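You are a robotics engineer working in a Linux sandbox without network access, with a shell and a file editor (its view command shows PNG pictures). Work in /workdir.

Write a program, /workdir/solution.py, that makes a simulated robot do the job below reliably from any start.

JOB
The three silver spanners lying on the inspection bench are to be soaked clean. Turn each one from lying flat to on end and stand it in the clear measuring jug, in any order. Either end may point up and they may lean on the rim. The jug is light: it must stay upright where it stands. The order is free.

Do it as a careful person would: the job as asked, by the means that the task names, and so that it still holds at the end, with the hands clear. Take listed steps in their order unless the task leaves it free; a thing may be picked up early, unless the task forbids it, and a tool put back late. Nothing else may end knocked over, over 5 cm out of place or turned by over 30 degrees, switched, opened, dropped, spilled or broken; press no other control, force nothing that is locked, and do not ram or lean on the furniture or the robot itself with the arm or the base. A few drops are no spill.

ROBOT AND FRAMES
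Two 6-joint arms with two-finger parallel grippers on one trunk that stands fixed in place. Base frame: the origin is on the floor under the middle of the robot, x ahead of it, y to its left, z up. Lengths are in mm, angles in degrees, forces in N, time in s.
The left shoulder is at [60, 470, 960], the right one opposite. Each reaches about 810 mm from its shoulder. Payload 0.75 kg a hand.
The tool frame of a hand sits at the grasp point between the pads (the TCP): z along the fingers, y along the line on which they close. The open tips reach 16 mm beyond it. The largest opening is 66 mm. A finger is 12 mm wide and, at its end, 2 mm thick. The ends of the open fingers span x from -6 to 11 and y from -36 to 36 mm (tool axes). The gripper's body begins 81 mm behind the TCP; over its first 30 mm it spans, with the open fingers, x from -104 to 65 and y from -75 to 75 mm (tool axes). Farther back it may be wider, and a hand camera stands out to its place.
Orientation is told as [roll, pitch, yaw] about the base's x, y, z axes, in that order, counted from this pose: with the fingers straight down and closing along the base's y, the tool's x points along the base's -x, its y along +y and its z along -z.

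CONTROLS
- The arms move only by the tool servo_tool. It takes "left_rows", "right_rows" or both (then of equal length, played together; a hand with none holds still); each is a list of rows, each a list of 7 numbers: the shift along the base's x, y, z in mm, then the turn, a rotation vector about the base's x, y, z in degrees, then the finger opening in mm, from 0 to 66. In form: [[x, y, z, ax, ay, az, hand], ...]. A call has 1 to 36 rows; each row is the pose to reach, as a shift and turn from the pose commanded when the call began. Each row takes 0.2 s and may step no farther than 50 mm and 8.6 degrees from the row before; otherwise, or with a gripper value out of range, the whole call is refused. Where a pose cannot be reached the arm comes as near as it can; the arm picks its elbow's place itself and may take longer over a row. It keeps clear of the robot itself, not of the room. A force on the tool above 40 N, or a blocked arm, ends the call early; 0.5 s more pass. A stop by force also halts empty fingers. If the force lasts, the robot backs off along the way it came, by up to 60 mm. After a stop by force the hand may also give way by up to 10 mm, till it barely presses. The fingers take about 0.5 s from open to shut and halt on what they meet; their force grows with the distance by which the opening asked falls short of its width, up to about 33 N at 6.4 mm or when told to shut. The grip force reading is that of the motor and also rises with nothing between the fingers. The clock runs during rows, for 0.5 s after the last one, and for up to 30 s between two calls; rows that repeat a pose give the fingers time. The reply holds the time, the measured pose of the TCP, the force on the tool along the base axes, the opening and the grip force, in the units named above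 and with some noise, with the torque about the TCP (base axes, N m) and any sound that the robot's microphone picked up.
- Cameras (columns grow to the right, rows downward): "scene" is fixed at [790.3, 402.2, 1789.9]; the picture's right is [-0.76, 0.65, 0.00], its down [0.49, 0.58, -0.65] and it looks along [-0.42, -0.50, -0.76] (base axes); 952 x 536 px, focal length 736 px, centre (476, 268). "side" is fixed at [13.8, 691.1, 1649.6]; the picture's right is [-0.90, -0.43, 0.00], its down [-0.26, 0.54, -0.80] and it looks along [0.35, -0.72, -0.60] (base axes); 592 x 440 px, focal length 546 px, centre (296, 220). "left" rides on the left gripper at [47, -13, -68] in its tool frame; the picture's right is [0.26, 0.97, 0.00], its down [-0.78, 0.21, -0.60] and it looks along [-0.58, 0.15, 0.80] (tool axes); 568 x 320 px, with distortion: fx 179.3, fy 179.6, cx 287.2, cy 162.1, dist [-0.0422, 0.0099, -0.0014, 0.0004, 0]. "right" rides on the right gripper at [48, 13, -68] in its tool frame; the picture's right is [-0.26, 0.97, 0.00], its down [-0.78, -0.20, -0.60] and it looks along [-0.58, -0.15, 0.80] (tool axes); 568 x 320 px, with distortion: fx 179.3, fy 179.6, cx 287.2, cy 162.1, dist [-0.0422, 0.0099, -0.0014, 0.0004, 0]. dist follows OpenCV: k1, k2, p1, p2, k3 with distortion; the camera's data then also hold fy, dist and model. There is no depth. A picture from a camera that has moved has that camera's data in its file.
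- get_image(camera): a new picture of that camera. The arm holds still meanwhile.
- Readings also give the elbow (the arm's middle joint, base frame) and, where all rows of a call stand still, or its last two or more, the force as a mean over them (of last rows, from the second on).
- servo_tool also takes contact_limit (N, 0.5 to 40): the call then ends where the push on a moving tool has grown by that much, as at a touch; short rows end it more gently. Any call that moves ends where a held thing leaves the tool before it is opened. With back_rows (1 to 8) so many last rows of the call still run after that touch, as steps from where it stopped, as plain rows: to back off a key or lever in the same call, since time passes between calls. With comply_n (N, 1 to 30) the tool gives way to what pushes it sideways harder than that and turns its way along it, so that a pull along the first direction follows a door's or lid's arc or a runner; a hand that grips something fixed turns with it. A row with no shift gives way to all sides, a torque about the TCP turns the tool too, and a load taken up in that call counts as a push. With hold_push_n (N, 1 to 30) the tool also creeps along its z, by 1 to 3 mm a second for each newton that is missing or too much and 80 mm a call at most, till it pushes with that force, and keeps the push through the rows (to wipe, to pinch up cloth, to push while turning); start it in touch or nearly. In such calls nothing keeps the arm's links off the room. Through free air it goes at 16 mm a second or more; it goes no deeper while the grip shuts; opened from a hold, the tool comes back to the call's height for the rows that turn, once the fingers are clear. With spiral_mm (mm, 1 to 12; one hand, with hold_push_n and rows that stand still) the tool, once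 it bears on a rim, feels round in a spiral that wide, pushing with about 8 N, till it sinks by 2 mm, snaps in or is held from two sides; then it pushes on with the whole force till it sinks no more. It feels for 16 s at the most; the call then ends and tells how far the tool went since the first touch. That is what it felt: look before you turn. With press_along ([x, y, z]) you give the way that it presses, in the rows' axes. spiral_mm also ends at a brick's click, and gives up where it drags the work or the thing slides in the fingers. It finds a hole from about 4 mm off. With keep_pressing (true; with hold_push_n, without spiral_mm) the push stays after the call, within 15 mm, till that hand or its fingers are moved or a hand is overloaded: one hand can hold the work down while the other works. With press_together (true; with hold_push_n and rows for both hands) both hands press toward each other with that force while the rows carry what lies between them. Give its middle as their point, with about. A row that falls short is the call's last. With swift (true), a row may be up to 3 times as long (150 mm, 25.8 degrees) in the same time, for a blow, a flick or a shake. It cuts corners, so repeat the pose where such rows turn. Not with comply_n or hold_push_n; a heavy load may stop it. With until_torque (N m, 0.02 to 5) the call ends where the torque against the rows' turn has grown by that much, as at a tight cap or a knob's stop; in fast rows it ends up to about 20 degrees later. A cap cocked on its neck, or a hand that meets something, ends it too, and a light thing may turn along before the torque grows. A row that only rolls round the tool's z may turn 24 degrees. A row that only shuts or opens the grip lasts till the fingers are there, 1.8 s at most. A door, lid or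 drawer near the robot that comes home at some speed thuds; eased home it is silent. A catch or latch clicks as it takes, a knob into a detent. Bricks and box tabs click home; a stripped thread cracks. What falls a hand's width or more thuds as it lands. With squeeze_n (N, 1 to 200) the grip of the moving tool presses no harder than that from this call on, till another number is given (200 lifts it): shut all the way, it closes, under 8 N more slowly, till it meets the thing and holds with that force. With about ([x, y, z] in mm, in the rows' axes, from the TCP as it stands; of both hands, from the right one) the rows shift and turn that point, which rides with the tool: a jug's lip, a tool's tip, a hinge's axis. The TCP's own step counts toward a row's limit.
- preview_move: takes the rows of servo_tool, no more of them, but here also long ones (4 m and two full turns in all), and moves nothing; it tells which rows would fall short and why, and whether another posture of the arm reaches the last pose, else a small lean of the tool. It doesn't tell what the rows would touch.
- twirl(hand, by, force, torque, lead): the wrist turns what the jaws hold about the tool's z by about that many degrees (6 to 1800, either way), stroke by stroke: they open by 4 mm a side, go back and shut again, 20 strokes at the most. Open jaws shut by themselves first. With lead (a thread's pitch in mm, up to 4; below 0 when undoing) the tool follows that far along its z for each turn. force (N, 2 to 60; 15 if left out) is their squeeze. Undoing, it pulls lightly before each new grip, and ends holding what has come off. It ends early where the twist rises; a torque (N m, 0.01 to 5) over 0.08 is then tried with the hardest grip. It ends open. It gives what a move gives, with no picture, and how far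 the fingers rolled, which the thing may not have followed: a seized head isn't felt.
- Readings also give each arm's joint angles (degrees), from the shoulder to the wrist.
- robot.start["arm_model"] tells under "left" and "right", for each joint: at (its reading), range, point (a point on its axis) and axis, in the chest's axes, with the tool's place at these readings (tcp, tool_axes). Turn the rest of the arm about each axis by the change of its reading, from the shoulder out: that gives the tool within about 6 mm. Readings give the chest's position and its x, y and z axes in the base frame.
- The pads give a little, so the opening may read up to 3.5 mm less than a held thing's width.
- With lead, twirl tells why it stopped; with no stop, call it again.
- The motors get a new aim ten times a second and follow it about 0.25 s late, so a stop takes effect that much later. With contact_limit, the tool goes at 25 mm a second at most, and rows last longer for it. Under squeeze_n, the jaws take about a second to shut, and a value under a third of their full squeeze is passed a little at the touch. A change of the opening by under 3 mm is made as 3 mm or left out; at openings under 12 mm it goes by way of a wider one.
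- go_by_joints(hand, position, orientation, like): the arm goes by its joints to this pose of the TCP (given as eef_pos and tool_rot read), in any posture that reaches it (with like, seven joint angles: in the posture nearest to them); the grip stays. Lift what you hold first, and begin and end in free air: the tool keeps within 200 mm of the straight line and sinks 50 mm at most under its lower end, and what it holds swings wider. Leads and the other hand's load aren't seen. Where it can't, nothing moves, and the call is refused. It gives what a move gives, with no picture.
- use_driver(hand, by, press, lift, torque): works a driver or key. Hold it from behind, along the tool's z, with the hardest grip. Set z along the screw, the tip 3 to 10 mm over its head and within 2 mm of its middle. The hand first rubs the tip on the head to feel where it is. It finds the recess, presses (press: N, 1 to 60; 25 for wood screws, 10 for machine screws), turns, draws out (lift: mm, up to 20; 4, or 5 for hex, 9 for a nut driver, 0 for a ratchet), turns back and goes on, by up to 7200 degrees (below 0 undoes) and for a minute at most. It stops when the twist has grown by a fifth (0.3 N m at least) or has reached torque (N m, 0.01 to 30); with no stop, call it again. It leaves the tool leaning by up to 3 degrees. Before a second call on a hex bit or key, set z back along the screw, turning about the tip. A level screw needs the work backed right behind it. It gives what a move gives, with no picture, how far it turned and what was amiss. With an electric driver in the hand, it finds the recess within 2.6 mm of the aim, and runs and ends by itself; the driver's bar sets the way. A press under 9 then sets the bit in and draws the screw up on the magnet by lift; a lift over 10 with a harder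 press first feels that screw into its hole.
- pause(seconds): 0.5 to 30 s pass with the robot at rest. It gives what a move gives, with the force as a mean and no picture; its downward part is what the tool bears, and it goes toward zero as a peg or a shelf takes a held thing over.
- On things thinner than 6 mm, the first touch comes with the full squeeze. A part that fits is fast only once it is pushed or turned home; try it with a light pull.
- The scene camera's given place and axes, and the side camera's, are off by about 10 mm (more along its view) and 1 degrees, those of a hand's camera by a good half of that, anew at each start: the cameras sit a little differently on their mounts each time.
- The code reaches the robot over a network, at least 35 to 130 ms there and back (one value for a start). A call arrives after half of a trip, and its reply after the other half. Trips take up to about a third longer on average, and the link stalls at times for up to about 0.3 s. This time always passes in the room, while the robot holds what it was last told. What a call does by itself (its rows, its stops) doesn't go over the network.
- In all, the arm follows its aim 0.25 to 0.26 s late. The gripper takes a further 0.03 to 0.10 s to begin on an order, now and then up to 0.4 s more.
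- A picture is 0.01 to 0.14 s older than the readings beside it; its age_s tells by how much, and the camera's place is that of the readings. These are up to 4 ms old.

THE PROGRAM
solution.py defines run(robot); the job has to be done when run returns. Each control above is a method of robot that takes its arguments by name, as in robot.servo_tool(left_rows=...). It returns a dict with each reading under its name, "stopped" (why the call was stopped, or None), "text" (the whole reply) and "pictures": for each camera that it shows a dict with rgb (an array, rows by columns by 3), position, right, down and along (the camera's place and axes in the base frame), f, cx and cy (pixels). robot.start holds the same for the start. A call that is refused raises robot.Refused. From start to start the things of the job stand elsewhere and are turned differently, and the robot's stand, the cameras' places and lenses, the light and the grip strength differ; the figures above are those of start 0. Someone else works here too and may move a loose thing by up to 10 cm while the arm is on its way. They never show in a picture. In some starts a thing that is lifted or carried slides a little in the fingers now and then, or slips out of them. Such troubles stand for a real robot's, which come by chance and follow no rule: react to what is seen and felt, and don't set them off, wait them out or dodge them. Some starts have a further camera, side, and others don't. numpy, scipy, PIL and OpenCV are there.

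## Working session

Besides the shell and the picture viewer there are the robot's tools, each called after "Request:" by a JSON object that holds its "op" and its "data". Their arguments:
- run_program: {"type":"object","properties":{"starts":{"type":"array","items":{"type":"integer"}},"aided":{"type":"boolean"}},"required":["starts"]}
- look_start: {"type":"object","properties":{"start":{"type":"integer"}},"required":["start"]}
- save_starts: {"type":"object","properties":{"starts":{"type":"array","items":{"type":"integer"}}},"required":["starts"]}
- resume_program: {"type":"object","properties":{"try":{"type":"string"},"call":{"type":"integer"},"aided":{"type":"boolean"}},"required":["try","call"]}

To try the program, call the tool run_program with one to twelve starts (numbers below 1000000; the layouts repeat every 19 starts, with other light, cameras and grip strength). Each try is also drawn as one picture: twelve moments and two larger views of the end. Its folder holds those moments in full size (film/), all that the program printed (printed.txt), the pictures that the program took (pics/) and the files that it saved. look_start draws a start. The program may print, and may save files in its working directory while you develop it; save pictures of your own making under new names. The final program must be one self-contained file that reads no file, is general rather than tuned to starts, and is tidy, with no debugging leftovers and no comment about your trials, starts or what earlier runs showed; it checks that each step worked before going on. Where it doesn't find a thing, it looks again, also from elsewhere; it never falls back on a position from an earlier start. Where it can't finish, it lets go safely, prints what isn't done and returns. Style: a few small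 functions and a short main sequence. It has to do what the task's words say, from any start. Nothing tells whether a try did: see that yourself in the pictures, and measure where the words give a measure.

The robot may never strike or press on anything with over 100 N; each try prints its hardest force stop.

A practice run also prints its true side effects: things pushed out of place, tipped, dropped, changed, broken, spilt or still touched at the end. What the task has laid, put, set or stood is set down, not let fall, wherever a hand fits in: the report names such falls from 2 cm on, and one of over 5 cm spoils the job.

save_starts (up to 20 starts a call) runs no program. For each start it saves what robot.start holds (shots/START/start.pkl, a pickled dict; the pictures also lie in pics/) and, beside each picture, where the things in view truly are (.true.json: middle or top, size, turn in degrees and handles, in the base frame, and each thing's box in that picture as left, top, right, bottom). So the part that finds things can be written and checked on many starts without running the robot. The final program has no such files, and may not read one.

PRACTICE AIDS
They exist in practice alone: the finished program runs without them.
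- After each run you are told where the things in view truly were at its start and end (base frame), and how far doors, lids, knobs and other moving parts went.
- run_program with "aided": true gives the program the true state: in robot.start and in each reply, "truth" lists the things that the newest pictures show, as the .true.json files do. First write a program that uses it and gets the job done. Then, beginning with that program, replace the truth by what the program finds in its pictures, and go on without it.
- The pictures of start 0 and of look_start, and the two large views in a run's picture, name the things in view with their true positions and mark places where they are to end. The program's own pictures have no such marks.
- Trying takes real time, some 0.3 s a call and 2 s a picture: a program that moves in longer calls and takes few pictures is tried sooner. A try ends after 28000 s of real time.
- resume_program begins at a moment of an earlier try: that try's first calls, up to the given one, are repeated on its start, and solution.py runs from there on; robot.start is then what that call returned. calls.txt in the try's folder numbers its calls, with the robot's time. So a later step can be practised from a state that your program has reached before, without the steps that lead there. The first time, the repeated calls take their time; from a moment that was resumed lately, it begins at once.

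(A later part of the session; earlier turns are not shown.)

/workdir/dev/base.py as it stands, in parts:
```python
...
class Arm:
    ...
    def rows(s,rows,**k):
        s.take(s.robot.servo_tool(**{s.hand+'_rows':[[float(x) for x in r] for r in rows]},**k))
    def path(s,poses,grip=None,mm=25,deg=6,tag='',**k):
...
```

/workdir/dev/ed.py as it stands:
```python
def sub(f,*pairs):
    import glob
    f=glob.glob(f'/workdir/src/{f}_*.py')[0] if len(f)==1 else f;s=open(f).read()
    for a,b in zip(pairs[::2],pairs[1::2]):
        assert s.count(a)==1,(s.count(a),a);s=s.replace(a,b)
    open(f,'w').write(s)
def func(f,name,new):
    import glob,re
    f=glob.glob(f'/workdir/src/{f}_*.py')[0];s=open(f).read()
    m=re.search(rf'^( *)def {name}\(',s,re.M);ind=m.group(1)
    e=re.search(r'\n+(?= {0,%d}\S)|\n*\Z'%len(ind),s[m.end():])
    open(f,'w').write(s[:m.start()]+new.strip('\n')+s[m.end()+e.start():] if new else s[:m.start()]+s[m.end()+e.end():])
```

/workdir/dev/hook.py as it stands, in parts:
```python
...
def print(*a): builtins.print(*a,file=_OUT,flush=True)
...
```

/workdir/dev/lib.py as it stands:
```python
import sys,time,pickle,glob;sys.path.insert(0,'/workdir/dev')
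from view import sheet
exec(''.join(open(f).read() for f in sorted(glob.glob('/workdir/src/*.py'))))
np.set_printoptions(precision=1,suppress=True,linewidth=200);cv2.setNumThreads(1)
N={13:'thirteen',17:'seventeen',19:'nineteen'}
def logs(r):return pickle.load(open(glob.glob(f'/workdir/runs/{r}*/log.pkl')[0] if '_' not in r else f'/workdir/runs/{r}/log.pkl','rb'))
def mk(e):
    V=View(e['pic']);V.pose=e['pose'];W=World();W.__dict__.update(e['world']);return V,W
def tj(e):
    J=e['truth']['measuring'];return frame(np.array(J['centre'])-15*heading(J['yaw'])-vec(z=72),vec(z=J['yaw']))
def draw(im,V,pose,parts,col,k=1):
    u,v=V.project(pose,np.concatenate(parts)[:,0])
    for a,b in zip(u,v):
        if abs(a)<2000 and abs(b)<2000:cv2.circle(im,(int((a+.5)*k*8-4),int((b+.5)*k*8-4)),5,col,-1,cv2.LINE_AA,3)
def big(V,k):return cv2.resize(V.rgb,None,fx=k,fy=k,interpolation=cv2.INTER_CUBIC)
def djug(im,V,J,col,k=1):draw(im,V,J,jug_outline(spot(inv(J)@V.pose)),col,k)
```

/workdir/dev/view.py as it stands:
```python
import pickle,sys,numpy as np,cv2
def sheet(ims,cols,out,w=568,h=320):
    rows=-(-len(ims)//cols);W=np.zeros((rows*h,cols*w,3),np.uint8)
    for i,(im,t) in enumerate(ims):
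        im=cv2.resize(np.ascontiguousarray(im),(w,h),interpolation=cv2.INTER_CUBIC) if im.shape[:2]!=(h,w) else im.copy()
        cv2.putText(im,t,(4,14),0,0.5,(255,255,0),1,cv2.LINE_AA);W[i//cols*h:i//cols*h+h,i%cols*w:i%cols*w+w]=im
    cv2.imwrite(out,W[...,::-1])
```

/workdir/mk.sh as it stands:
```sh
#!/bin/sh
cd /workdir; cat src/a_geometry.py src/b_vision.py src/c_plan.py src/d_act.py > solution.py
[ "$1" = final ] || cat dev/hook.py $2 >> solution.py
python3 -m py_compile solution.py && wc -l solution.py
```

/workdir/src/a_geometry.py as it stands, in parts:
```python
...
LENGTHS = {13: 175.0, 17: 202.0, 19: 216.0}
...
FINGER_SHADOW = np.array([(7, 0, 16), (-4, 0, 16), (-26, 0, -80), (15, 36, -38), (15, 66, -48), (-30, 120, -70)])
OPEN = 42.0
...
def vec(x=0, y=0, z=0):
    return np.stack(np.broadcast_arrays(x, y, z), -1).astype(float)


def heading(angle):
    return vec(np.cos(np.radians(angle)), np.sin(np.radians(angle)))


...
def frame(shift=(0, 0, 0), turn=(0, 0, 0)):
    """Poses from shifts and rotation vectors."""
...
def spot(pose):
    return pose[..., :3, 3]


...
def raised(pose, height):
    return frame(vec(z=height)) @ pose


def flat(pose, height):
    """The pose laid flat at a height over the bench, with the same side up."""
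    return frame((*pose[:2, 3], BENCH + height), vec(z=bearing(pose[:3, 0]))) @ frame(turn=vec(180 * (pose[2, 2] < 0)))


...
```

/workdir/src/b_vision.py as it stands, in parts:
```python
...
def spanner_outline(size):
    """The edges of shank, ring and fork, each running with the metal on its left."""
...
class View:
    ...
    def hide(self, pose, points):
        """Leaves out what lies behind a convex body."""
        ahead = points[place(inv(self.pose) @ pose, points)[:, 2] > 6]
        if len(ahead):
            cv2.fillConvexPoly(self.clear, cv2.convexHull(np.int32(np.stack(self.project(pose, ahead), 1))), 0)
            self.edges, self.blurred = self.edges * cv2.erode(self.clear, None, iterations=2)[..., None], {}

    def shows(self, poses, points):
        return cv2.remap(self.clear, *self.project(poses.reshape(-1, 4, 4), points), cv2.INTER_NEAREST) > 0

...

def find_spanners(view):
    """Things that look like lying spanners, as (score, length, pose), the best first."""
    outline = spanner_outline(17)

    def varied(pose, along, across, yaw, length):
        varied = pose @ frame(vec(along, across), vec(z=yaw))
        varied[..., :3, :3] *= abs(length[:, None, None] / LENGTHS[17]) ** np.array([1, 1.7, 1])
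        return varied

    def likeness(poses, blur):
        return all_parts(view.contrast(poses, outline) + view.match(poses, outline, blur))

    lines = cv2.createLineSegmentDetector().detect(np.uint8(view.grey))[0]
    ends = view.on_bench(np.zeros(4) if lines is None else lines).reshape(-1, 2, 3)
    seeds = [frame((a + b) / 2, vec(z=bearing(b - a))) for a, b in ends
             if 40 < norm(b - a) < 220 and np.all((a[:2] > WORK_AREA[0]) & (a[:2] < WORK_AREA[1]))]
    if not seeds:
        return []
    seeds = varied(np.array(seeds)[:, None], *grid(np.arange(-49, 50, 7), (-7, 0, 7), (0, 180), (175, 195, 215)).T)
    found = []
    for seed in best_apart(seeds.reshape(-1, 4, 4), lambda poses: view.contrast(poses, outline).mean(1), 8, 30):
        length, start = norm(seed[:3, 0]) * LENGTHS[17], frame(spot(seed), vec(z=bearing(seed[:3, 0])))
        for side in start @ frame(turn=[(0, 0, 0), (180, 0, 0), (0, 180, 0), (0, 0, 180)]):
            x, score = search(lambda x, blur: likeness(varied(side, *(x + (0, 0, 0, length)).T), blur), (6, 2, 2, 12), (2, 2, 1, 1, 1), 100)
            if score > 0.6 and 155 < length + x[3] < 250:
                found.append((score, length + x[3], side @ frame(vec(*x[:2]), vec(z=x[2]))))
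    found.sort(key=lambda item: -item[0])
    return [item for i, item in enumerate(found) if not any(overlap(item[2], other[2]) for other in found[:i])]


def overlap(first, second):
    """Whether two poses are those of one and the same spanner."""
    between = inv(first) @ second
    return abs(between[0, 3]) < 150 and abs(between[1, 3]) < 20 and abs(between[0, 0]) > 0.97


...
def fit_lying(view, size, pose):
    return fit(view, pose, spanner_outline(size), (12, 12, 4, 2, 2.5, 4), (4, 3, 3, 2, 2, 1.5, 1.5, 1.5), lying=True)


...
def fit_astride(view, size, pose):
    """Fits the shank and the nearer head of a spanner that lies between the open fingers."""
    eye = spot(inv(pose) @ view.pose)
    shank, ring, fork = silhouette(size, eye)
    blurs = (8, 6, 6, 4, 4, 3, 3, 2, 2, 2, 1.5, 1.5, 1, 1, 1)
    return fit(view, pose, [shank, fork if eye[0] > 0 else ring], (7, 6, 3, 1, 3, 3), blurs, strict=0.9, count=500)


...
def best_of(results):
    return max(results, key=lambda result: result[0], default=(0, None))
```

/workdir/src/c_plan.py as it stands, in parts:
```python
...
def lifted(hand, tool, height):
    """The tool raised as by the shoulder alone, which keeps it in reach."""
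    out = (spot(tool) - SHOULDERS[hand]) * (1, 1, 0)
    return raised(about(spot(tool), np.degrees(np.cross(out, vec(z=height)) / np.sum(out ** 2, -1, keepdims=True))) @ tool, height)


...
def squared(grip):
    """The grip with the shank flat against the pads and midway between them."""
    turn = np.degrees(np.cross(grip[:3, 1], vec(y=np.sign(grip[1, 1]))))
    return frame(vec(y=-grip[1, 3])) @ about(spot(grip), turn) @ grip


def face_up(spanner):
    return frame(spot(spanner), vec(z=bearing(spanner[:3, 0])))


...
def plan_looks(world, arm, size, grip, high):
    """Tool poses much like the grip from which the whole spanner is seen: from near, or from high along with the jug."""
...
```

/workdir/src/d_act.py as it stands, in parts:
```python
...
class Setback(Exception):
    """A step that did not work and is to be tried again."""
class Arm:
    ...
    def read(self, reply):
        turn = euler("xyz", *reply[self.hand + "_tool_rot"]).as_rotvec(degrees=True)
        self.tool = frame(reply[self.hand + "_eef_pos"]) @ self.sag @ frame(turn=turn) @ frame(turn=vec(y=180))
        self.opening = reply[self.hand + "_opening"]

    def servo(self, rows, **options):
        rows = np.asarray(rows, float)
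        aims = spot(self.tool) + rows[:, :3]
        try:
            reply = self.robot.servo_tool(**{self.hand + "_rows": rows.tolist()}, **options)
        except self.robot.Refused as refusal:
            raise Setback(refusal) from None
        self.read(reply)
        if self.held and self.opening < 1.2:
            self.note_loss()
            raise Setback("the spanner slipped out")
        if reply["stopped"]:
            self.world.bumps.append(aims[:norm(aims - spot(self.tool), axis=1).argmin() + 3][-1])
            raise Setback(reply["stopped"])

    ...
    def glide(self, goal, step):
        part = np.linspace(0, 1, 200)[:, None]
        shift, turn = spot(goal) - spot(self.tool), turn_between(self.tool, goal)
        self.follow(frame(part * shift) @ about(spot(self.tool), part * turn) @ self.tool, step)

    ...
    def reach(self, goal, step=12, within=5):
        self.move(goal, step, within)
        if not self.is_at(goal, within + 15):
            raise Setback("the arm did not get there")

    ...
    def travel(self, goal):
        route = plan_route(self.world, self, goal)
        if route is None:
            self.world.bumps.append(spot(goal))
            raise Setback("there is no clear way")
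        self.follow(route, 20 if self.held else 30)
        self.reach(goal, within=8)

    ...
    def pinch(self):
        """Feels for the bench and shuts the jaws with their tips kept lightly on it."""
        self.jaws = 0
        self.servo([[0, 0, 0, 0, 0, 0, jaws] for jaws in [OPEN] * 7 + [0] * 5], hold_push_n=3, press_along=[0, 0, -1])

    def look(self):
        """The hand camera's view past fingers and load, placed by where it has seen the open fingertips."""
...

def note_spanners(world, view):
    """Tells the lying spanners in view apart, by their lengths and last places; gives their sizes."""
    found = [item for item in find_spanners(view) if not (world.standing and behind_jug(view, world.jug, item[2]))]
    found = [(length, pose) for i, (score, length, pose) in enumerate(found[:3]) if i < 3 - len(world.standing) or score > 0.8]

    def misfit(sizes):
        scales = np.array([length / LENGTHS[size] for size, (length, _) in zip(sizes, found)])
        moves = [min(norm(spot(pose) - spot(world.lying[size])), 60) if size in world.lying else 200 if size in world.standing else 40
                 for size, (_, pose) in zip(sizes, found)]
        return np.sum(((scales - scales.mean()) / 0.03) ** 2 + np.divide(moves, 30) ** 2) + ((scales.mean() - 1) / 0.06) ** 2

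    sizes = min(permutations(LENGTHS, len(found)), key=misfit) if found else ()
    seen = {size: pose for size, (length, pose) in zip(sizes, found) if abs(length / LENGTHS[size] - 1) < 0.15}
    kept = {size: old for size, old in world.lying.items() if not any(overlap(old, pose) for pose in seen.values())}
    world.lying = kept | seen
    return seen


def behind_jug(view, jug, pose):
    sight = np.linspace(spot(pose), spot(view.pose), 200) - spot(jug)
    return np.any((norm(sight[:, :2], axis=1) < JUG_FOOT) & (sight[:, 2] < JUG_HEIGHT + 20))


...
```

View /tmp/s.png

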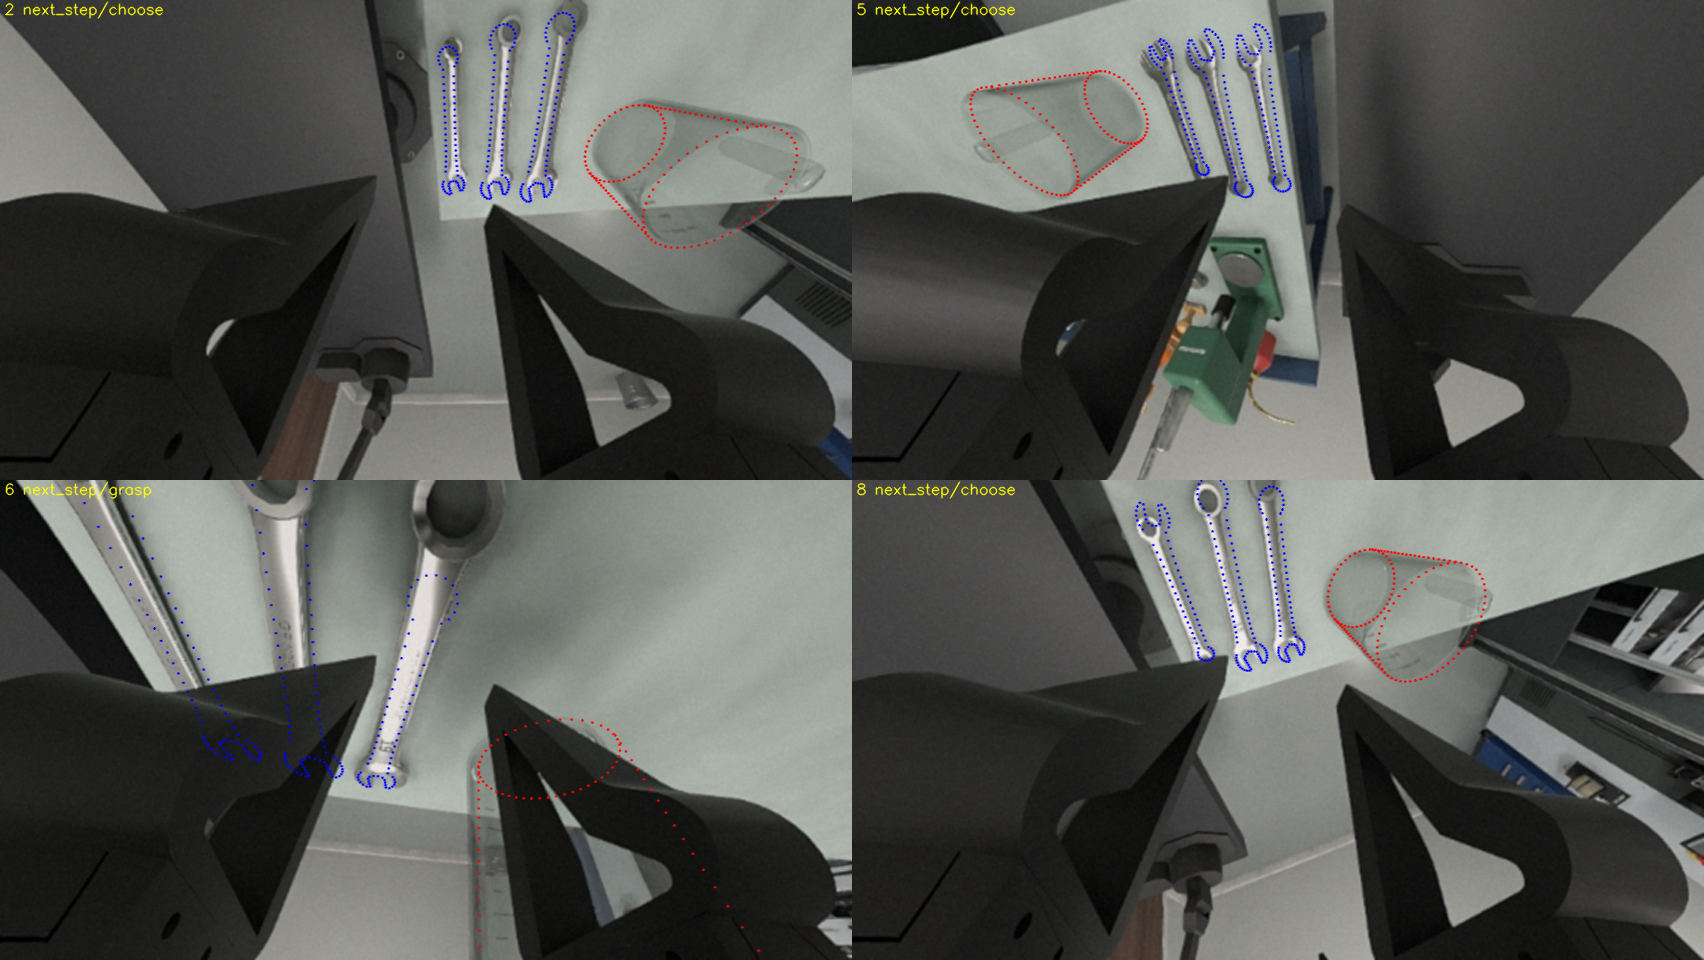

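```bash
cd /workdir/dev; export OMP_NUM_THREADS=1 OPENBLAS_NUM_THREADS=1; cat t_last.py | head -20; cat > t_id.py <<'E'
from lib import *
def cases():
    for r in sorted(glob.glob('../runs/02[0234]*')):
        L=logs(r.split('/')[-1])
        for i,e in enumerate(L):
            if e['who'].endswith('grasp') and e['tool'][2,3]>895:yield r[-11:],i,e
def one(c):
    r,i,e=c;V,W=mk(e);V.pivot=spot(e['tool']@frame(vec(z=10)))
    for side in (1,-1):V.hide(e['tool'],(FINGER_SHADOW+vec(y=e['open']/2))*(1,side,1))
    T=e['tool'];aim=spot(T)+T[:3,2]*(860-T[2,3])/T[2,2]
    n=min(W.lying,key=lambda n:abs(spot(inv(W.lying[n])@frame(aim))[1]));P=W.lying[n]
    tn=min(N,key=lambda k:norm(e['truth'][N[k]]['centre']-spot(P)));t=e['truth'][N[tn]];P=face_up(P)
    if P[:3,0]@heading(t['yaw'])<0:P=P@frame(turn=vec(z=180))
    S={k:[fit_lying(V,k,P@frame(turn=s))[0] for s in [(0,0,0),(180,0,0),(0,180,0),(0,0,180)]] for k in N}
    return r,i,n,tn,norm(t['centre']-spot(P)),S[tn][0],S[tn][1],max(S[tn][2:]),max(max(S[k]) for k in N if k!=tn)
if __name__=='__main__':
    from multiprocessing import Pool
    A=Pool(2).map(one,list(cases()));B=np.array([a[4:] for a in A]);ok=B[:,0]<25
    print(len(A),ok.sum());np.set_printoptions(precision=2)
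    for k,nm in((2,'flip'),(3,'rev'),(4,'size')):print(nm,np.percentile((B[:,1]-B[:,k])[ok],[0,2,5,10,25,50,90]))
    print('true',np.percentile(B[ok,1],[0,2,5,10,25,50,90]),'rev',np.percentile(B[ok,3],[10,50,90,100]))
    for a in A:
        if a[5]-max(a[7:])<0.03 or a[2]!=a[3]:print(*a[:4],np.array(a[4:]))
E
time python3 t_id.py
```

```text
from lib import *
def cases():
    for r in sorted(glob.glob('../runs/02[3-9]*')):
        L=logs(r.split('/')[-1])
        for i,e in enumerate(L):
            if e['who'].endswith('grasp') and e['tool'][2,3]<890:yield r[8:],i,e
def prep(e):
    V,W=mk(e);V.pivot=spot(e['tool']@frame(vec(z=10)))
    for side in (1,-1):V.hide(e['tool'],(FINGER_SHADOW+vec(y=e['open']/2))*(1,side,1))
    n=min(W.lying,key=lambda n:abs(spot(inv(W.lying[n])@e['tool'])[1]));return V,n,W.lying[n]
def f2(V,n,P):return fit(V,P,silhouette(n,spot(inv(P)@V.pose)),(12,12,4,2,2.5,4),(6,4,4,3,3,2,2,2),lying=True)
if __name__=='__main__':
  ims=[]
  for r,i,e in cases():
    V,n,P=prep(e);o=f'{r} {i} {n}'
    for f in(fit_lying,f2):
        s,Q=f(V,n,P);bad=[f(V,n,P@frame(vec(d))) for d in(-90,-50,50,90)]
        o+=f' | {s:.2f} {spot(inv(P)@Q).round()} '+' '.join(f'{b:.2f}' if norm(spot(B)-spot(Q))>12 else '-' for b,B in bad)
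    print(o);im=V.rgb.copy();draw(im,V,Q,silhouette(n,spot(inv(Q)@V.pose)),(255,0,0));ims.append((im,f'{r} {i} {s:.2f}',s))
  sheet([x[:2] for x in sorted(ims,key=lambda x:x[2])[:6]],3,'/tmp/s.png',568,320)
119 109
flip [-0.06  0.01  0.02  0.04  0.09  0.13  0.23]
rev [-0.13 -0.01  0.06  0.14  0.21  0.3   0.46]
size [-0.2  -0.14 -0.09 -0.06 -0.02  0.02  0.27]
true [0.42 0.44 0.54 0.61 0.7  0.77 0.93] rev [0.41 0.48 0.55 0.63]
/020_start1 17 19 19 [4.41 0.55 0.53 0.38 0.64]
/020_start1 19 19 19 [9.13 0.61 0.58 0.46 0.66]
/020_start1 21 19 19 [4.73 0.61 0.57 0.42 0.64]
020_start10 23 19 19 [14.78  0.71  0.56  0.56  0.71]
020_start10 25 19 19 [15.51  0.8   0.56  0.43  0.77]
020_start16 10 17 17 [6.35 0.77 0.63 0.47 0.8 ]
020_start16 17 19 19 [2.18 0.65 0.52 0.43 0.74]
020_start16 19 19 19 [3.5  0.68 0.53 0.45 0.65]
/020_start2 3 13 17 [61.33  0.16  0.11  0.2   0.35]
/020_start2 5 13 13 [5.06 0.43 0.42 0.56 0.44]
/020_start2 21 19 19 [7.9  0.69 0.55 0.45 0.75]
/020_start3 18 19 19 [9.44 0.76 0.66 0.48 0.82]
/020_start6 10 17 17 [3.24 0.76 0.61 0.39 0.82]
/020_start6 19 19 19 [52.25  0.56  0.53  0.41  0.63]
/020_start6 21 19 19 [1.92 0.91 0.71 0.39 0.89]
/020_start6 23 19 19 [35.61  0.62  0.57  0.44  0.67]
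/022_start0 10 17 17 [15.44  0.76  0.68  0.4   0.78]
/022_start0 21 19 19 [18.29  0.68  0.54  0.44  0.66]
/022_start4 18 17 17 [10.64  0.82  0.65  0.47  0.82]
/022_start4 25 19 19 [15.47  0.8   0.59  0.48  0.78]
/022_start5 3 13 17 [57.51  0.37  0.24  0.26  0.41]
/022_start5 7 13 13 [7.08 0.43 0.33 0.39 0.58]
/022_start5 9 13 13 [7.35 0.42 0.33 0.43 0.4 ]
/022_start5 16 17 17 [5.63 0.76 0.68 0.46 0.78]
/022_start7 14 17 17 [2.15 0.53 0.5  0.49 0.62]
/022_start7 23 19 19 [2.34 0.61 0.53 0.52 0.62]
/022_start7 25 19 19 [1.18 0.64 0.55 0.51 0.61]
/022_start7 27 19 19 [1.73 0.64 0.55 0.49 0.65]
/022_start7 29 19 19 [3.36 0.63 0.57 0.49 0.64]
/022_start8 10 17 17 [8.98 0.94 0.74 0.41 0.96]
/022_start8 20 19 19 [6.7  0.98 0.72 0.45 0.95]
/022_start8 22 19 19 [6.32 0.89 0.71 0.49 0.86]
/022_start9 21 17 17 [6.27 0.91 0.78 0.42 0.95]
/022_start9 28 19 19 [7.15 0.68 0.49 0.51 0.66]
/022_start9 30 19 19 [5.33 0.98 0.68 0.49 0.96]
/023_start0 14 17 17 [15.61  0.75  0.68  0.37  0.77]
/023_start0 17 17 17 [18.27  0.72  0.55  0.41  0.73]
/023_start0 25 19 19 [12.08  0.73  0.51  0.4   0.72]
/023_start0 28 19 19 [13.74  0.59  0.65  0.41  0.72]
/023_start0 31 19 19 [9.49 0.5  0.46 0.5  0.69]
023_start11 11 17 17 [7.76 0.9  0.68 0.45 0.9 ]
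023_start11 19 19 19 [7.59 0.77 0.54 0.44 0.74]
023_start11 22 19 19 [8.96 0.78 0.65 0.53 0.78]
023_start11 25 19 19 [14.06  0.83  0.6   0.44  0.82]
023_start12 14 17 17 [5.95 0.92 0.74 0.39 0.92]
023_start12 22 19 19 [7.4  0.87 0.75 0.54 0.91]
023_start12 25 19 19 [8.27 0.93 0.69 0.47 0.95]
023_start13 14 17 17 [4.36 0.72 0.66 0.46 0.77]
023_start14 16 17 17 [6.9  0.7  0.56 0.53 0.74]
023_start14 24 19 19 [4.01 0.87 0.71 0.41 0.84]
/023_start4 10 17 17 [5.44 0.72 0.65 0.49 0.78]
/023_start4 21 19 19 [5.93 0.71 0.62 0.52 0.7 ]
024_start11 11 17 17 [5.85 0.88 0.69 0.46 0.9 ]
024_start11 19 19 19 [9.27 0.61 0.6  0.4  0.75]
024_start11 22 19 19 [16.24  0.71  0.57  0.48  0.7 ]
024_start15 11 17 17 [5.42 0.88 0.79 0.45 0.88]
024_start17 11 17 17 [71.32  0.14  0.18  0.11  0.15]
024_start17 13 17 17 [32.2   0.71  0.55  0.35  0.71]
024_start17 24 19 19 [5.77 0.97 0.74 0.51 0.95]
024_start18 6 13 19 [17.75  0.52  0.5   0.38  0.63]
024_start18 9 13 13 [10.49  0.61  0.58  0.62  0.48]
024_start18 17 17 17 [2.4  0.71 0.62 0.45 0.69]
024_start18 20 17 17 [3.72 0.68 0.59 0.43 0.73]
024_start18 28 19 19 [5.33 0.63 0.55 0.43 0.7 ]
/024_start4 11 17 17 [6.97 0.76 0.67 0.47 0.77]
/024_start4 19 19 19 [11.75  0.8   0.64  0.53  0.79]
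/024_start9 11 17 17 [4.62 0.9  0.82 0.43 0.95]
/024_start9 22 19 19 [4.59 0.89 0.71 0.46 0.87]
real	1m3.452s
user	1m59.844s
sys	0m1.447s
```

```bash
cd /workdir/dev; export OMP_NUM_THREADS=1 OPENBLAS_NUM_THREADS=1; cat > t_id2.py <<'E'
from lib import *
import inspect
src=open('../src/b_vision.py').read();a=src.index('def find_spanners');b=src.index('def overlap')
exec(src[a:b].replace("return [item for i, item in enumerate(found) if not any(overlap(item[2], other[2]) for other in found[:i])]","return found").replace('score > 0.6','score > 0.4'))
def cases():
    for r in sorted(glob.glob('../runs/02[0234]*')):
        L=logs(r.split('/')[-1])
        for i,e in enumerate(L):
            if e['who'].endswith('choose'):yield r[-11:],i,e
def one(c):
    r,i,e=c;V,W=mk(e)
    for side in (1,-1):V.hide(e['tool'],(FINGER_SHADOW+vec(y=e['open']/2))*(1,side,1))
    F=find_spanners(V);o=[]
    for n in N:
        t=e['truth'][N[n]]
        if t['tilt']>5 or t['centre'][2]<850:continue
        P=frame(t['centre'],vec(z=t['yaw']));f=[x for x in F if overlap(P,x[2])]
        g=best_of(x[:2] for x in f if x[2][:3,0]@P[:3,0]>0);b=best_of(x[:2] for x in f if x[2][:3,0]@P[:3,0]<0)
        o.append((r,i,n,g[0],(g[1] or 0)/LENGTHS[n],b[0],(b[1] or 0)/LENGTHS[n],V.shows(P,np.concatenate(spanner_outline(n))[:,0]).mean()))
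    return o
if __name__=='__main__':
    from multiprocessing import Pool
    A=sum(Pool(2).map(one,list(cases())),[]);B=np.array([a[3:] for a in A]);np.set_printoptions(precision=2);print(len(B))
    for lo,hi in((.6,.7),(.7,.8),(.8,.9),(.9,2)):
        k=(B[:,0]>lo)&(B[:,0]<=hi);print(lo,k.sum(),np.percentile(B[k,1],[0,5,25,50,75,95,100]),np.percentile(B[k,0]-B[k,2],[0,5,25,50]))
    for a in A:
        if a[3]<.7 or a[5]>a[3]-.03:print(*a[:3],np.array(a[3:]))
E
time python3 t_id2.py
```

```text
242
0.6 12 [0.82 0.84 0.93 0.97 1.02 1.09 1.15] [0.02 0.04 0.11 0.14]
0.7 27 [0.85 0.91 0.97 0.99 1.   1.08 1.08] [-0.01  0.11  0.18  0.22]
0.8 40 [0.87 0.93 0.98 0.99 1.   1.04 1.11] [0.12 0.12 0.21 0.27]
0.9 137 [0.94 0.96 0.98 1.   1.02 1.04 1.06] [0.14 0.2  0.32 0.45]
020_start10 13 19 [0.69 0.96 0.55 0.87 1.  ]
/020_start2 4 19 [0.56 0.94 0.43 1.06 0.85]
/020_start3 2 13 [0.55 1.05 0.42 1.06 1.  ]
/020_start3 2 17 [0.57 1.02 0.   0.   0.88]
/020_start3 2 19 [0.5  1.01 0.   0.   0.83]
/020_start6 17 19 [0.52 0.97 0.51 0.77 0.75]
/020_start6 18 19 [0.62 0.93 0.56 0.89 0.82]
/020_start6 24 19 [0.53 0.77 0.   0.   1.  ]
/022_start0 2 19 [0.48 0.95 0.   0.   0.99]
/022_start4 14 19 [0.75 1.05 0.76 0.9  1.  ]
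/022_start5 2 13 [0.   0.   0.   0.   0.96]
/022_start5 2 17 [0. 0. 0. 0. 1.]
/022_start5 2 19 [0. 0. 0. 0. 1.]
/022_start5 4 13 [0.7  0.99 0.47 0.97 1.  ]
/022_start5 4 19 [0.69 1.01 0.43 1.09 0.9 ]
/022_start7 2 13 [0.   0.   0.42 1.18 0.92]
/022_start7 2 17 [0.   0.   0.48 0.97 0.82]
/022_start7 2 19 [0.   0.   0.48 0.75 0.8 ]
/022_start9 2 19 [0.68 0.9  0.41 0.86 0.89]
/023_start0 2 19 [0.55 0.84 0.44 0.78 1.  ]
/023_start0 5 19 [0.45 0.97 0.   0.   0.85]
023_start13 5 19 [0.66 0.82 0.54 0.76 0.81]
023_start14 2 17 [0.54 1.03 0.41 0.9  0.8 ]
023_start14 2 19 [0.64 0.86 0.47 0.85 0.91]
023_start14 4 19 [0.6  0.94 0.46 0.89 0.86]
023_start14 12 19 [0.   0.   0.   0.   0.61]
023_start14 15 19 [0.48 0.89 0.4  0.86 0.64]
/023_start4 7 17 [0.62 1.15 0.61 0.84 0.84]
/023_start4 8 19 [0.66 1.02 0.54 0.88 1.  ]
024_start11 18 19 [0.66 1.   0.56 0.87 0.93]
024_start15 2 19 [0.56 0.94 0.   0.   0.81]
024_start17 2 19 [0.42 0.91 0.46 0.77 0.88]
024_start17 10 19 [0. 0. 0. 0. 1.]
024_start17 12 17 [0. 0. 0. 0. 1.]
024_start17 12 19 [0. 0. 0. 0. 1.]
024_start17 20 19 [0. 0. 0. 0. 1.]
024_start18 5 19 [0.59 0.8  0.41 0.79 0.78]
024_start18 8 13 [0.45 1.12 0.   0.   0.69]
/024_start9 10 19 [0.66 1.04 0.46 0.86 0.93]
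real	1m8.499s
user	2m7.254s
sys	0m4.916s
```

```bash
cd /workdir/dev; export OMP_NUM_THREADS=1 OPENBLAS_NUM_THREADS=1; cat > /tmp/e.py <<'E'
import sys;sys.path.insert(0,'/workdir/dev')
from ed import *
func('d','note_spanners','''
def tell_apart(world, found):
    """The sizes that best suit the lengths of the spanners found, and the places where each was last."""
    scores, lengths, poses = zip(*found)
    doubts = np.interp(scores, (0.6, 0.95), (0.1, 0.025))

    def misfit(sizes):
        scales = np.divide(lengths, [LENGTHS[size] for size in sizes])
        common = np.average(scales, weights=doubts ** -2)
        moves = [min(norm(spot(pose) - spot(world.lying[size])), 60) if size in world.lying else 200 if size in world.standing else 40
                 for size, pose in zip(sizes, poses)]
        return np.sum(((scales - common) / doubts) ** 2 + np.divide(moves, 30) ** 2) + (common - 1) ** 2 / (0.0025 + doubts.min() ** 2)

    return min(permutations(LENGTHS, len(found)), key=misfit)


def note_spanners(world, view):
    """Notes the lying spanners in view and gives their sizes. A faint match doesn't turn a known one end for end."""
    found = [item for item in find_spanners(view) if not (world.standing and behind_jug(view, world.jug, item[2]))]
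    found = [item for i, item in enumerate(found[:3]) if i < 3 - len(world.standing) or item[0] > 0.8]
    seen = {}
    for size, (score, length, pose) in zip(found and tell_apart(world, found), found):
        old = world.lying.get(size, pose)
        if abs(length / LENGTHS[size] - 1) < 0.15:
            seen[size] = old if score < 0.8 and overlap(old, pose) and old[:3, 0] @ pose[:3, 0] < 0 else pose
    kept = {size: old for size, old in world.lying.items() if not any(overlap(old, pose) for pose in seen.values())}
    world.lying = kept | seen
    return seen
''')
func('d','grasp','''
def straddle(arm, world, size, grip):
    """Sets the open fingertips on the bench astride the shank and sees how far that is off the plan; gives (miss, grip)."""
    spanner = world.lying[size]
    tool = face_up(spanner) @ grip
    arm.way_out = [lifted(arm.hand, tool, 70)]
    arm.reach(raised(tool, 18), 6, 3)
    arm.glide(raised(tool, -2), 4)
    score, seen = fit_astride(arm.look(), size, spanner)
    if score < 0.2 - 0.035 * world.tries[size]:
        raise Setback("the spanner is not between the fingers as planned")
    miss = spot(inv(spanner) @ seen) * (0.8, 0.8, 0)
    world.lying[size] = spanner @ frame(miss)
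    return norm(miss), squared(inv(world.lying[size]) @ tool)


def grasp(arm, world, size, grip):
    """Checks the spanner's place from near, then takes it by the edges of its shank."""
    arm.travel(next(plan_looks(world, arm, size, grip, high=False)))
    score, seen = fit_lying(arm.look(), size, world.lying[size])
    if score < max(0.55 - 0.1 * world.tries[size], 0.2) or norm(spot(seen) - spot(world.lying[size])) > 30:
        raise Setback("the spanner has moved")
    world.lying[size] = flat(seen, 6)
    arm.reach(raised(face_up(world.lying[size]) @ grip, 30))
    miss, taken = straddle(arm, world, size, grip)
    if miss > 7:
        miss, taken = straddle(arm, world, size, grip)
    arm.pinch()
    if not 1.2 < arm.opening < 1.2 * size + 1:
        raise Setback("the fingers missed the shank")
    arm.held, arm.grip, arm.origin, arm.target = size, taken, world.lying.pop(size), None
    world.standing.pop(size, None)
    world.dropped.discard(size)
    world.tries[size], world.snags, world.surveys = 0, [], 1
''')
sub('d','''            self.world.bumps.append(aims[:norm(aims - spot(self.tool), axis=1).argmin() + 3][-1])
''','''            if rows[:, :3].any():
                self.world.bumps.append(aims[:norm(aims - spot(self.tool), axis=1).argmin() + 3][-1])
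''',
'''        self.servo([[0, 0, 0, 0, 0, 0, jaws] for jaws in [OPEN] * 7 + [0] * 5], hold_push_n=3, press_along=[0, 0, -1])''',
'''        openings = [OPEN] * 7 + [36, 30, 24] + [0] * 5
        self.servo([[0, 0, 0, 0, 0, 0, jaws] for jaws in openings], hold_push_n=3, press_along=[0, 0, -1])''')
E
python3 /tmp/e.py; cd ..; ./mk.sh
```

```text
1110 solution.py
```

Request:
{"op": "run_program", "data": {"starts": [18,9,5,1,12,7], "aided": true}}

```text
start 18: the program ran to its end; ended at 173 s after 94 calls; force stops 0; side effects: spanner is still touched; picture: runs/025_start18/film.png
truly, at the start (base frame, mm): nineteen millimetre spanner middle [390.0, 150.0, 865.0], turned -90.0 degrees; measuring jug middle [515.0, 110.0, 932.0], turned 0.0 degrees; seventeen millimetre spanner middle [330.0, 150.0, 865.0], turned -90.0 degrees; thirteen millimetre spanner middle [270.0, 150.0, 864.0], turned -90.0 degrees; press ram middle [360.0, 400.0, 1052.0], slid to -0.0 (shut 0.0, open 60.0); press lever middle [402.0, 456.0, 1180.0], turned to -0.0 degrees (shut 0.0, open 100.0); steel end plug middle [500.0, 320.0, 871.0], turned -90.0 degrees; steel end plug middle [510.0, 390.0, 871.0], turned -20.0 degrees; steel end plug middle [495.0, 465.0, 871.0], turned 50.0 degrees
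truly, at the end (base frame, mm): nineteen millimetre spanner middle [390.0, 150.0, 865.0], turned -90.0 degrees; measuring jug middle [513.0, 109.0, 932.0], turned -2.0 degrees; seventeen millimetre spanner middle [471.0, 133.0, 1089.0], turned 122.0 degrees; thirteen millimetre spanner middle [525.0, 121.0, 945.0], turned 164.0 degrees; press ram middle [360.0, 400.0, 1052.0], slid to -0.0 (shut 0.0, open 60.0); press lever middle [402.0, 456.0, 1180.0], turned to -0.0 degrees (shut 0.0, open 100.0); steel end plug middle [500.0, 320.0, 871.0], turned -90.0 degrees; steel end plug middle [510.0, 390.0, 871.0], turned -20.0 degrees; route card middle [635.0, 365.0, 860.0], turned -4.0 degrees; steel end plug middle [495.0, 465.0, 871.0], turned 50.0 degrees
truly, parts that move: press ram slides from 0 (shut) to 60 (open) mm: -0 at the start, -0 to -0 on the way, -0 at the end; press lever turns from 0 (shut) to 100 (open) degrees: -0 at the start, -0 to -0 on the way, -0 at the end; jaw drawer slides from 0 (shut) to 380 (open) mm: 0 at the start, 0 to 0 on the way, 0 at the end; toggle clamp bar turns from -3 (shut) to 100 (open) degrees: 81.1 at the start, 81.1 to 81.1 on the way, 81.1 at the end; toggle clamp lever turns from -2 (shut) to 85 (open) degrees: 85 at the start, 85 to 85 on the way, 85 at the end

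start 9: the program ran to its end; ended at 675 s after 344 calls; force stops 0; side effects: jug was pushed out of place; picture: runs/025_start9/film.png
truly, at the start (base frame, mm): nineteen millimetre spanner middle [390.0, -50.0, 865.0], turned -90.0 degrees; measuring jug middle [515.0, -90.0, 932.0], turned 0.0 degrees; seventeen millimetre spanner middle [330.0, -50.0, 865.0], turned -90.0 degrees; thirteen millimetre spanner middle [270.0, -50.0, 864.0], turned -90.0 degrees; press lever middle [402.0, 256.0, 1180.0], turned to -0.0 degrees (shut 0.0, open 100.0); oil can middle [360.0, 500.0, 953.0], turned -15.0 degrees; press ram middle [360.0, 200.0, 1052.0], slid to -0.0 (shut 0.0, open 60.0); oil pad tin middle [535.0, 510.0, 870.0], turned -90.0 degrees; rubber stamp middle [550.0, 380.0, 899.0], turned -10.0 degrees; degreaser spray bottle trigger middle [680.0, 551.0, 1040.0], turned to -0.0 degrees (shut 0.0, open 20.0); steel end plug middle [495.0, 265.0, 871.0], turned 50.0 degrees
truly, at the end (base frame, mm): nineteen millimetre spanner middle [609.0, 8.0, 958.0], turned -134.0 degrees; measuring jug middle [617.0, -6.0, 932.0], turned 15.0 degrees; seventeen millimetre spanner middle [623.0, -9.0, 952.0], turned 40.0 degrees; thirteen millimetre spanner middle [596.0, 16.0, 946.0], turned 72.0 degrees; oil can middle [360.0, 500.0, 953.0], turned -15.0 degrees; press lever middle [402.0, 256.0, 1180.0], turned to -0.0 degrees (shut 0.0, open 100.0); press ram middle [360.0, 200.0, 1052.0], slid to -0.0 (shut 0.0, open 60.0)
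truly, parts that move: press lever turns from 0 (shut) to 100 (open) degrees: -0 at the start, -0 to -0 on the way, -0 at the end; press ram slides from 0 (shut) to 60 (open) mm: -0 at the start, -0 to -0 on the way, -0 at the end; degreaser spray bottle trigger turns from 0 (shut) to 20 (open) degrees: -0 at the start, -0 to -0 on the way, -0 at the end; toggle clamp bar turns from -3 (shut) to 100 (open) degrees: 81.1 at the start, 81.1 to 81.1 on the way, 81.1 at the end; toggle clamp lever turns from -2 (shut) to 85 (open) degrees: 85 at the start, 85 to 85 on the way, 85 at the end; toggle clamp link turns from -170 (shut) to 15 (open) degrees: -116.5 at the start, -116.5 to -116.5 on the way, -116.5 at the end

start 5: the program ran to its end; ended at 252 s after 141 calls; force stops 0; side effects: none; picture: runs/025_start5/film.png
truly, at the start (base frame, mm): nineteen millimetre spanner middle [417.0, -205.0, 865.0], turned -135.0 degrees; measuring jug middle [477.0, -321.0, 932.0], turned -45.0 degrees; seventeen millimetre spanner middle [375.0, -163.0, 865.0], turned -135.0 degrees; thirteen millimetre spanner middle [332.0, -120.0, 864.0], turned -135.0 degrees
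truly, at the end (base frame, mm): nineteen millimetre spanner middle [481.0, -306.0, 958.0], turned -161.0 degrees; measuring jug middle [477.0, -325.0, 932.0], turned -44.0 degrees; seventeen millimetre spanner middle [492.0, -329.0, 954.0], turned 22.0 degrees; thirteen millimetre spanner middle [490.0, -292.0, 948.0], turned 50.0 degrees
truly, parts that move: press ram slides from 0 (shut) to 60 (open) mm: -0 at the start, -0 to -0 on the way, -0 at the end; press lever turns from 0 (shut) to 100 (open) degrees: -0 at the start, -0 to -0 on the way, -0 at the end; jaw drawer slides from 0 (shut) to 380 (open) mm: 0 at the start, 0 to 0 on the way, 0 at the end

start 1: the program ran to its end; ended at 290 s after 155 calls; force stops 0; side effects: none; picture: runs/025_start1/film.png
truly, at the start (base frame, mm): nineteen millimetre spanner middle [390.0, 0.0, 865.0], turned -90.0 degrees; measuring jug middle [515.0, -40.0, 932.0], turned 0.0 degrees; seventeen millimetre spanner middle [330.0, 0.0, 865.0], turned -90.0 degrees; thirteen millimetre spanner middle [270.0, 0.0, 864.0], turned -90.0 degrees; press lever middle [402.0, 306.0, 1180.0], turned to -0.0 degrees (shut 0.0, open 100.0); press ram middle [360.0, 250.0, 1052.0], slid to -0.0 (shut 0.0, open 60.0); oil can middle [360.0, 550.0, 953.0], turned -15.0 degrees; rubber stamp middle [550.0, 430.0, 899.0], turned -10.0 degrees; steel end plug middle [495.0, 315.0, 871.0], turned 50.0 degrees; oil pad tin middle [535.0, 560.0, 870.0], turned -90.0 degrees; degreaser spray bottle trigger middle [680.0, 601.0, 1040.0], turned to -0.0 degrees (shut 0.0, open 20.0); steel end plug middle [510.0, 240.0, 871.0], turned -20.0 degrees
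truly, at the end (base frame, mm): nineteen millimetre spanner middle [512.0, -56.0, 955.0], turned 149.0 degrees; measuring jug middle [515.0, -41.0, 932.0], turned 1.0 degrees; seventeen millimetre spanner middle [520.0, -38.0, 952.0], turned 47.0 degrees; thirteen millimetre spanner middle [506.0, -13.0, 947.0], turned 66.0 degrees; press lever middle [402.0, 306.0, 1180.0], turned to -0.0 degrees (shut 0.0, open 100.0); press ram middle [360.0, 250.0, 1052.0], slid to -0.0 (shut 0.0, open 60.0); oil can middle [360.0, 550.0, 953.0], turned -15.0 degrees
truly, parts that move: press lever turns from 0 (shut) to 100 (open) degrees: -0 at the start, -0 to -0 on the way, -0 at the end; press ram slides from 0 (shut) to 60 (open) mm: -0 at the start, -0 to -0 on the way, -0 at the end; degreaser spray bottle trigger turns from 0 (shut) to 20 (open) degrees: -0 at the start, -0 to -0 on the way, -0 at the end; jaw drawer slides from 0 (shut) to 380 (open) mm: 0 at the start, 0 to 0 on the way, 0 at the end

start 12: the program ran to its end; ended at 331 s after 183 calls; force stops 0; side effects: none; picture: runs/025_start12/film.png
truly, at the start (base frame, mm): nineteen millimetre spanner middle [440.0, -50.0, 865.0], turned -90.0 degrees; measuring jug middle [565.0, -90.0, 932.0], turned 0.0 degrees; seventeen millimetre spanner middle [380.0, -50.0, 865.0], turned -90.0 degrees; thirteen millimetre spanner middle [320.0, -50.0, 864.0], turned -90.0 degrees; press lever middle [452.0, 256.0, 1180.0], turned to -0.0 degrees (shut 0.0, open 100.0); oil can middle [410.0, 500.0, 953.0], turned -15.0 degrees; press ram middle [410.0, 200.0, 1052.0], slid to -0.0 (shut 0.0, open 60.0); oil pad tin middle [585.0, 510.0, 870.0], turned -90.0 degrees; rubber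 stamp middle [600.0, 380.0, 899.0], turned -10.0 degrees
truly, at the end (base frame, mm): nineteen millimetre spanner middle [546.0, -67.0, 970.0], turned 63.0 degrees; measuring jug middle [562.0, -93.0, 932.0], turned -2.0 degrees; seventeen millimetre spanner middle [567.0, -90.0, 953.0], turned 54.0 degrees; thirteen millimetre spanner middle [546.0, -83.0, 939.0], turned 47.0 degrees; oil can middle [410.0, 500.0, 953.0], turned -15.0 degrees; press lever middle [452.0, 256.0, 1180.0], turned to -0.0 degrees (shut 0.0, open 100.0); press ram middle [410.0, 200.0, 1052.0], slid to -0.0 (shut 0.0, open 60.0)
truly, parts that move: press lever turns from 0 (shut) to 100 (open) degrees: -0 at the start, -0 to -0 on the way, -0 at the end; press ram slides from 0 (shut) to 60 (open) mm: -0 at the start, -0 to -0 on the way, -0 at the end; jaw drawer slides from 0 (shut) to 380 (open) mm: 0 at the start, 0 to 0 on the way, 0 at the end

start 7: the program ran to its end; ended at 387 s after 217 calls; force stops 0; side effects: none; picture: runs/025_start7/film.png
truly, at the start (base frame, mm): nineteen millimetre spanner middle [390.0, 150.0, 865.0], turned -90.0 degrees; measuring jug middle [515.0, 110.0, 932.0], turned 0.0 degrees; seventeen millimetre spanner middle [330.0, 150.0, 865.0], turned -90.0 degrees; thirteen millimetre spanner middle [270.0, 150.0, 864.0], turned -90.0 degrees; press lever middle [402.0, 456.0, 1180.0], turned to -0.0 degrees (shut 0.0, open 100.0); press ram middle [360.0, 400.0, 1052.0], slid to -0.0 (shut 0.0, open 60.0); steel end plug middle [500.0, 320.0, 871.0], turned -90.0 degrees; steel end plug middle [510.0, 390.0, 871.0], turned -20.0 degrees; steel end plug middle [495.0, 465.0, 871.0], turned 50.0 degrees
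truly, at the end (base frame, mm): nineteen millimetre spanner middle [513.0, 109.0, 959.0], turned 155.0 degrees; measuring jug middle [515.0, 110.0, 932.0], turned 0.0 degrees; seventeen millimetre spanner middle [516.0, 102.0, 951.0], turned 167.0 degrees; thirteen millimetre spanner middle [530.0, 121.0, 946.0], turned 170.0 degrees; press ram middle [360.0, 400.0, 1052.0], slid to -0.0 (shut 0.0, open 60.0); press lever middle [402.0, 456.0, 1180.0], turned to -0.0 degrees (shut 0.0, open 100.0); oil can middle [360.0, 700.0, 953.0], turned -15.0 degrees; steel end plug middle [495.0, 465.0, 871.0], turned 50.0 degrees; steel end plug middle [510.0, 390.0, 871.0], turned -20.0 degrees
truly, parts that move: press lever turns from 0 (shut) to 100 (open) degrees: -0 at the start, -0 to -0 on the way, -0 at the end; press ram slides from 0 (shut) to 60 (open) mm: -0 at the start, -0 to -0 on the way, -0 at the end; jaw drawer slides from 0 (shut) to 380 (open) mm: 0 at the start, 0 to 0 on the way, 0 at the end; toggle clamp bar turns from -3 (shut) to 100 (open) degrees: 81.1 at the start, 81.1 to 81.1 on the way, 81.1 at the end
```

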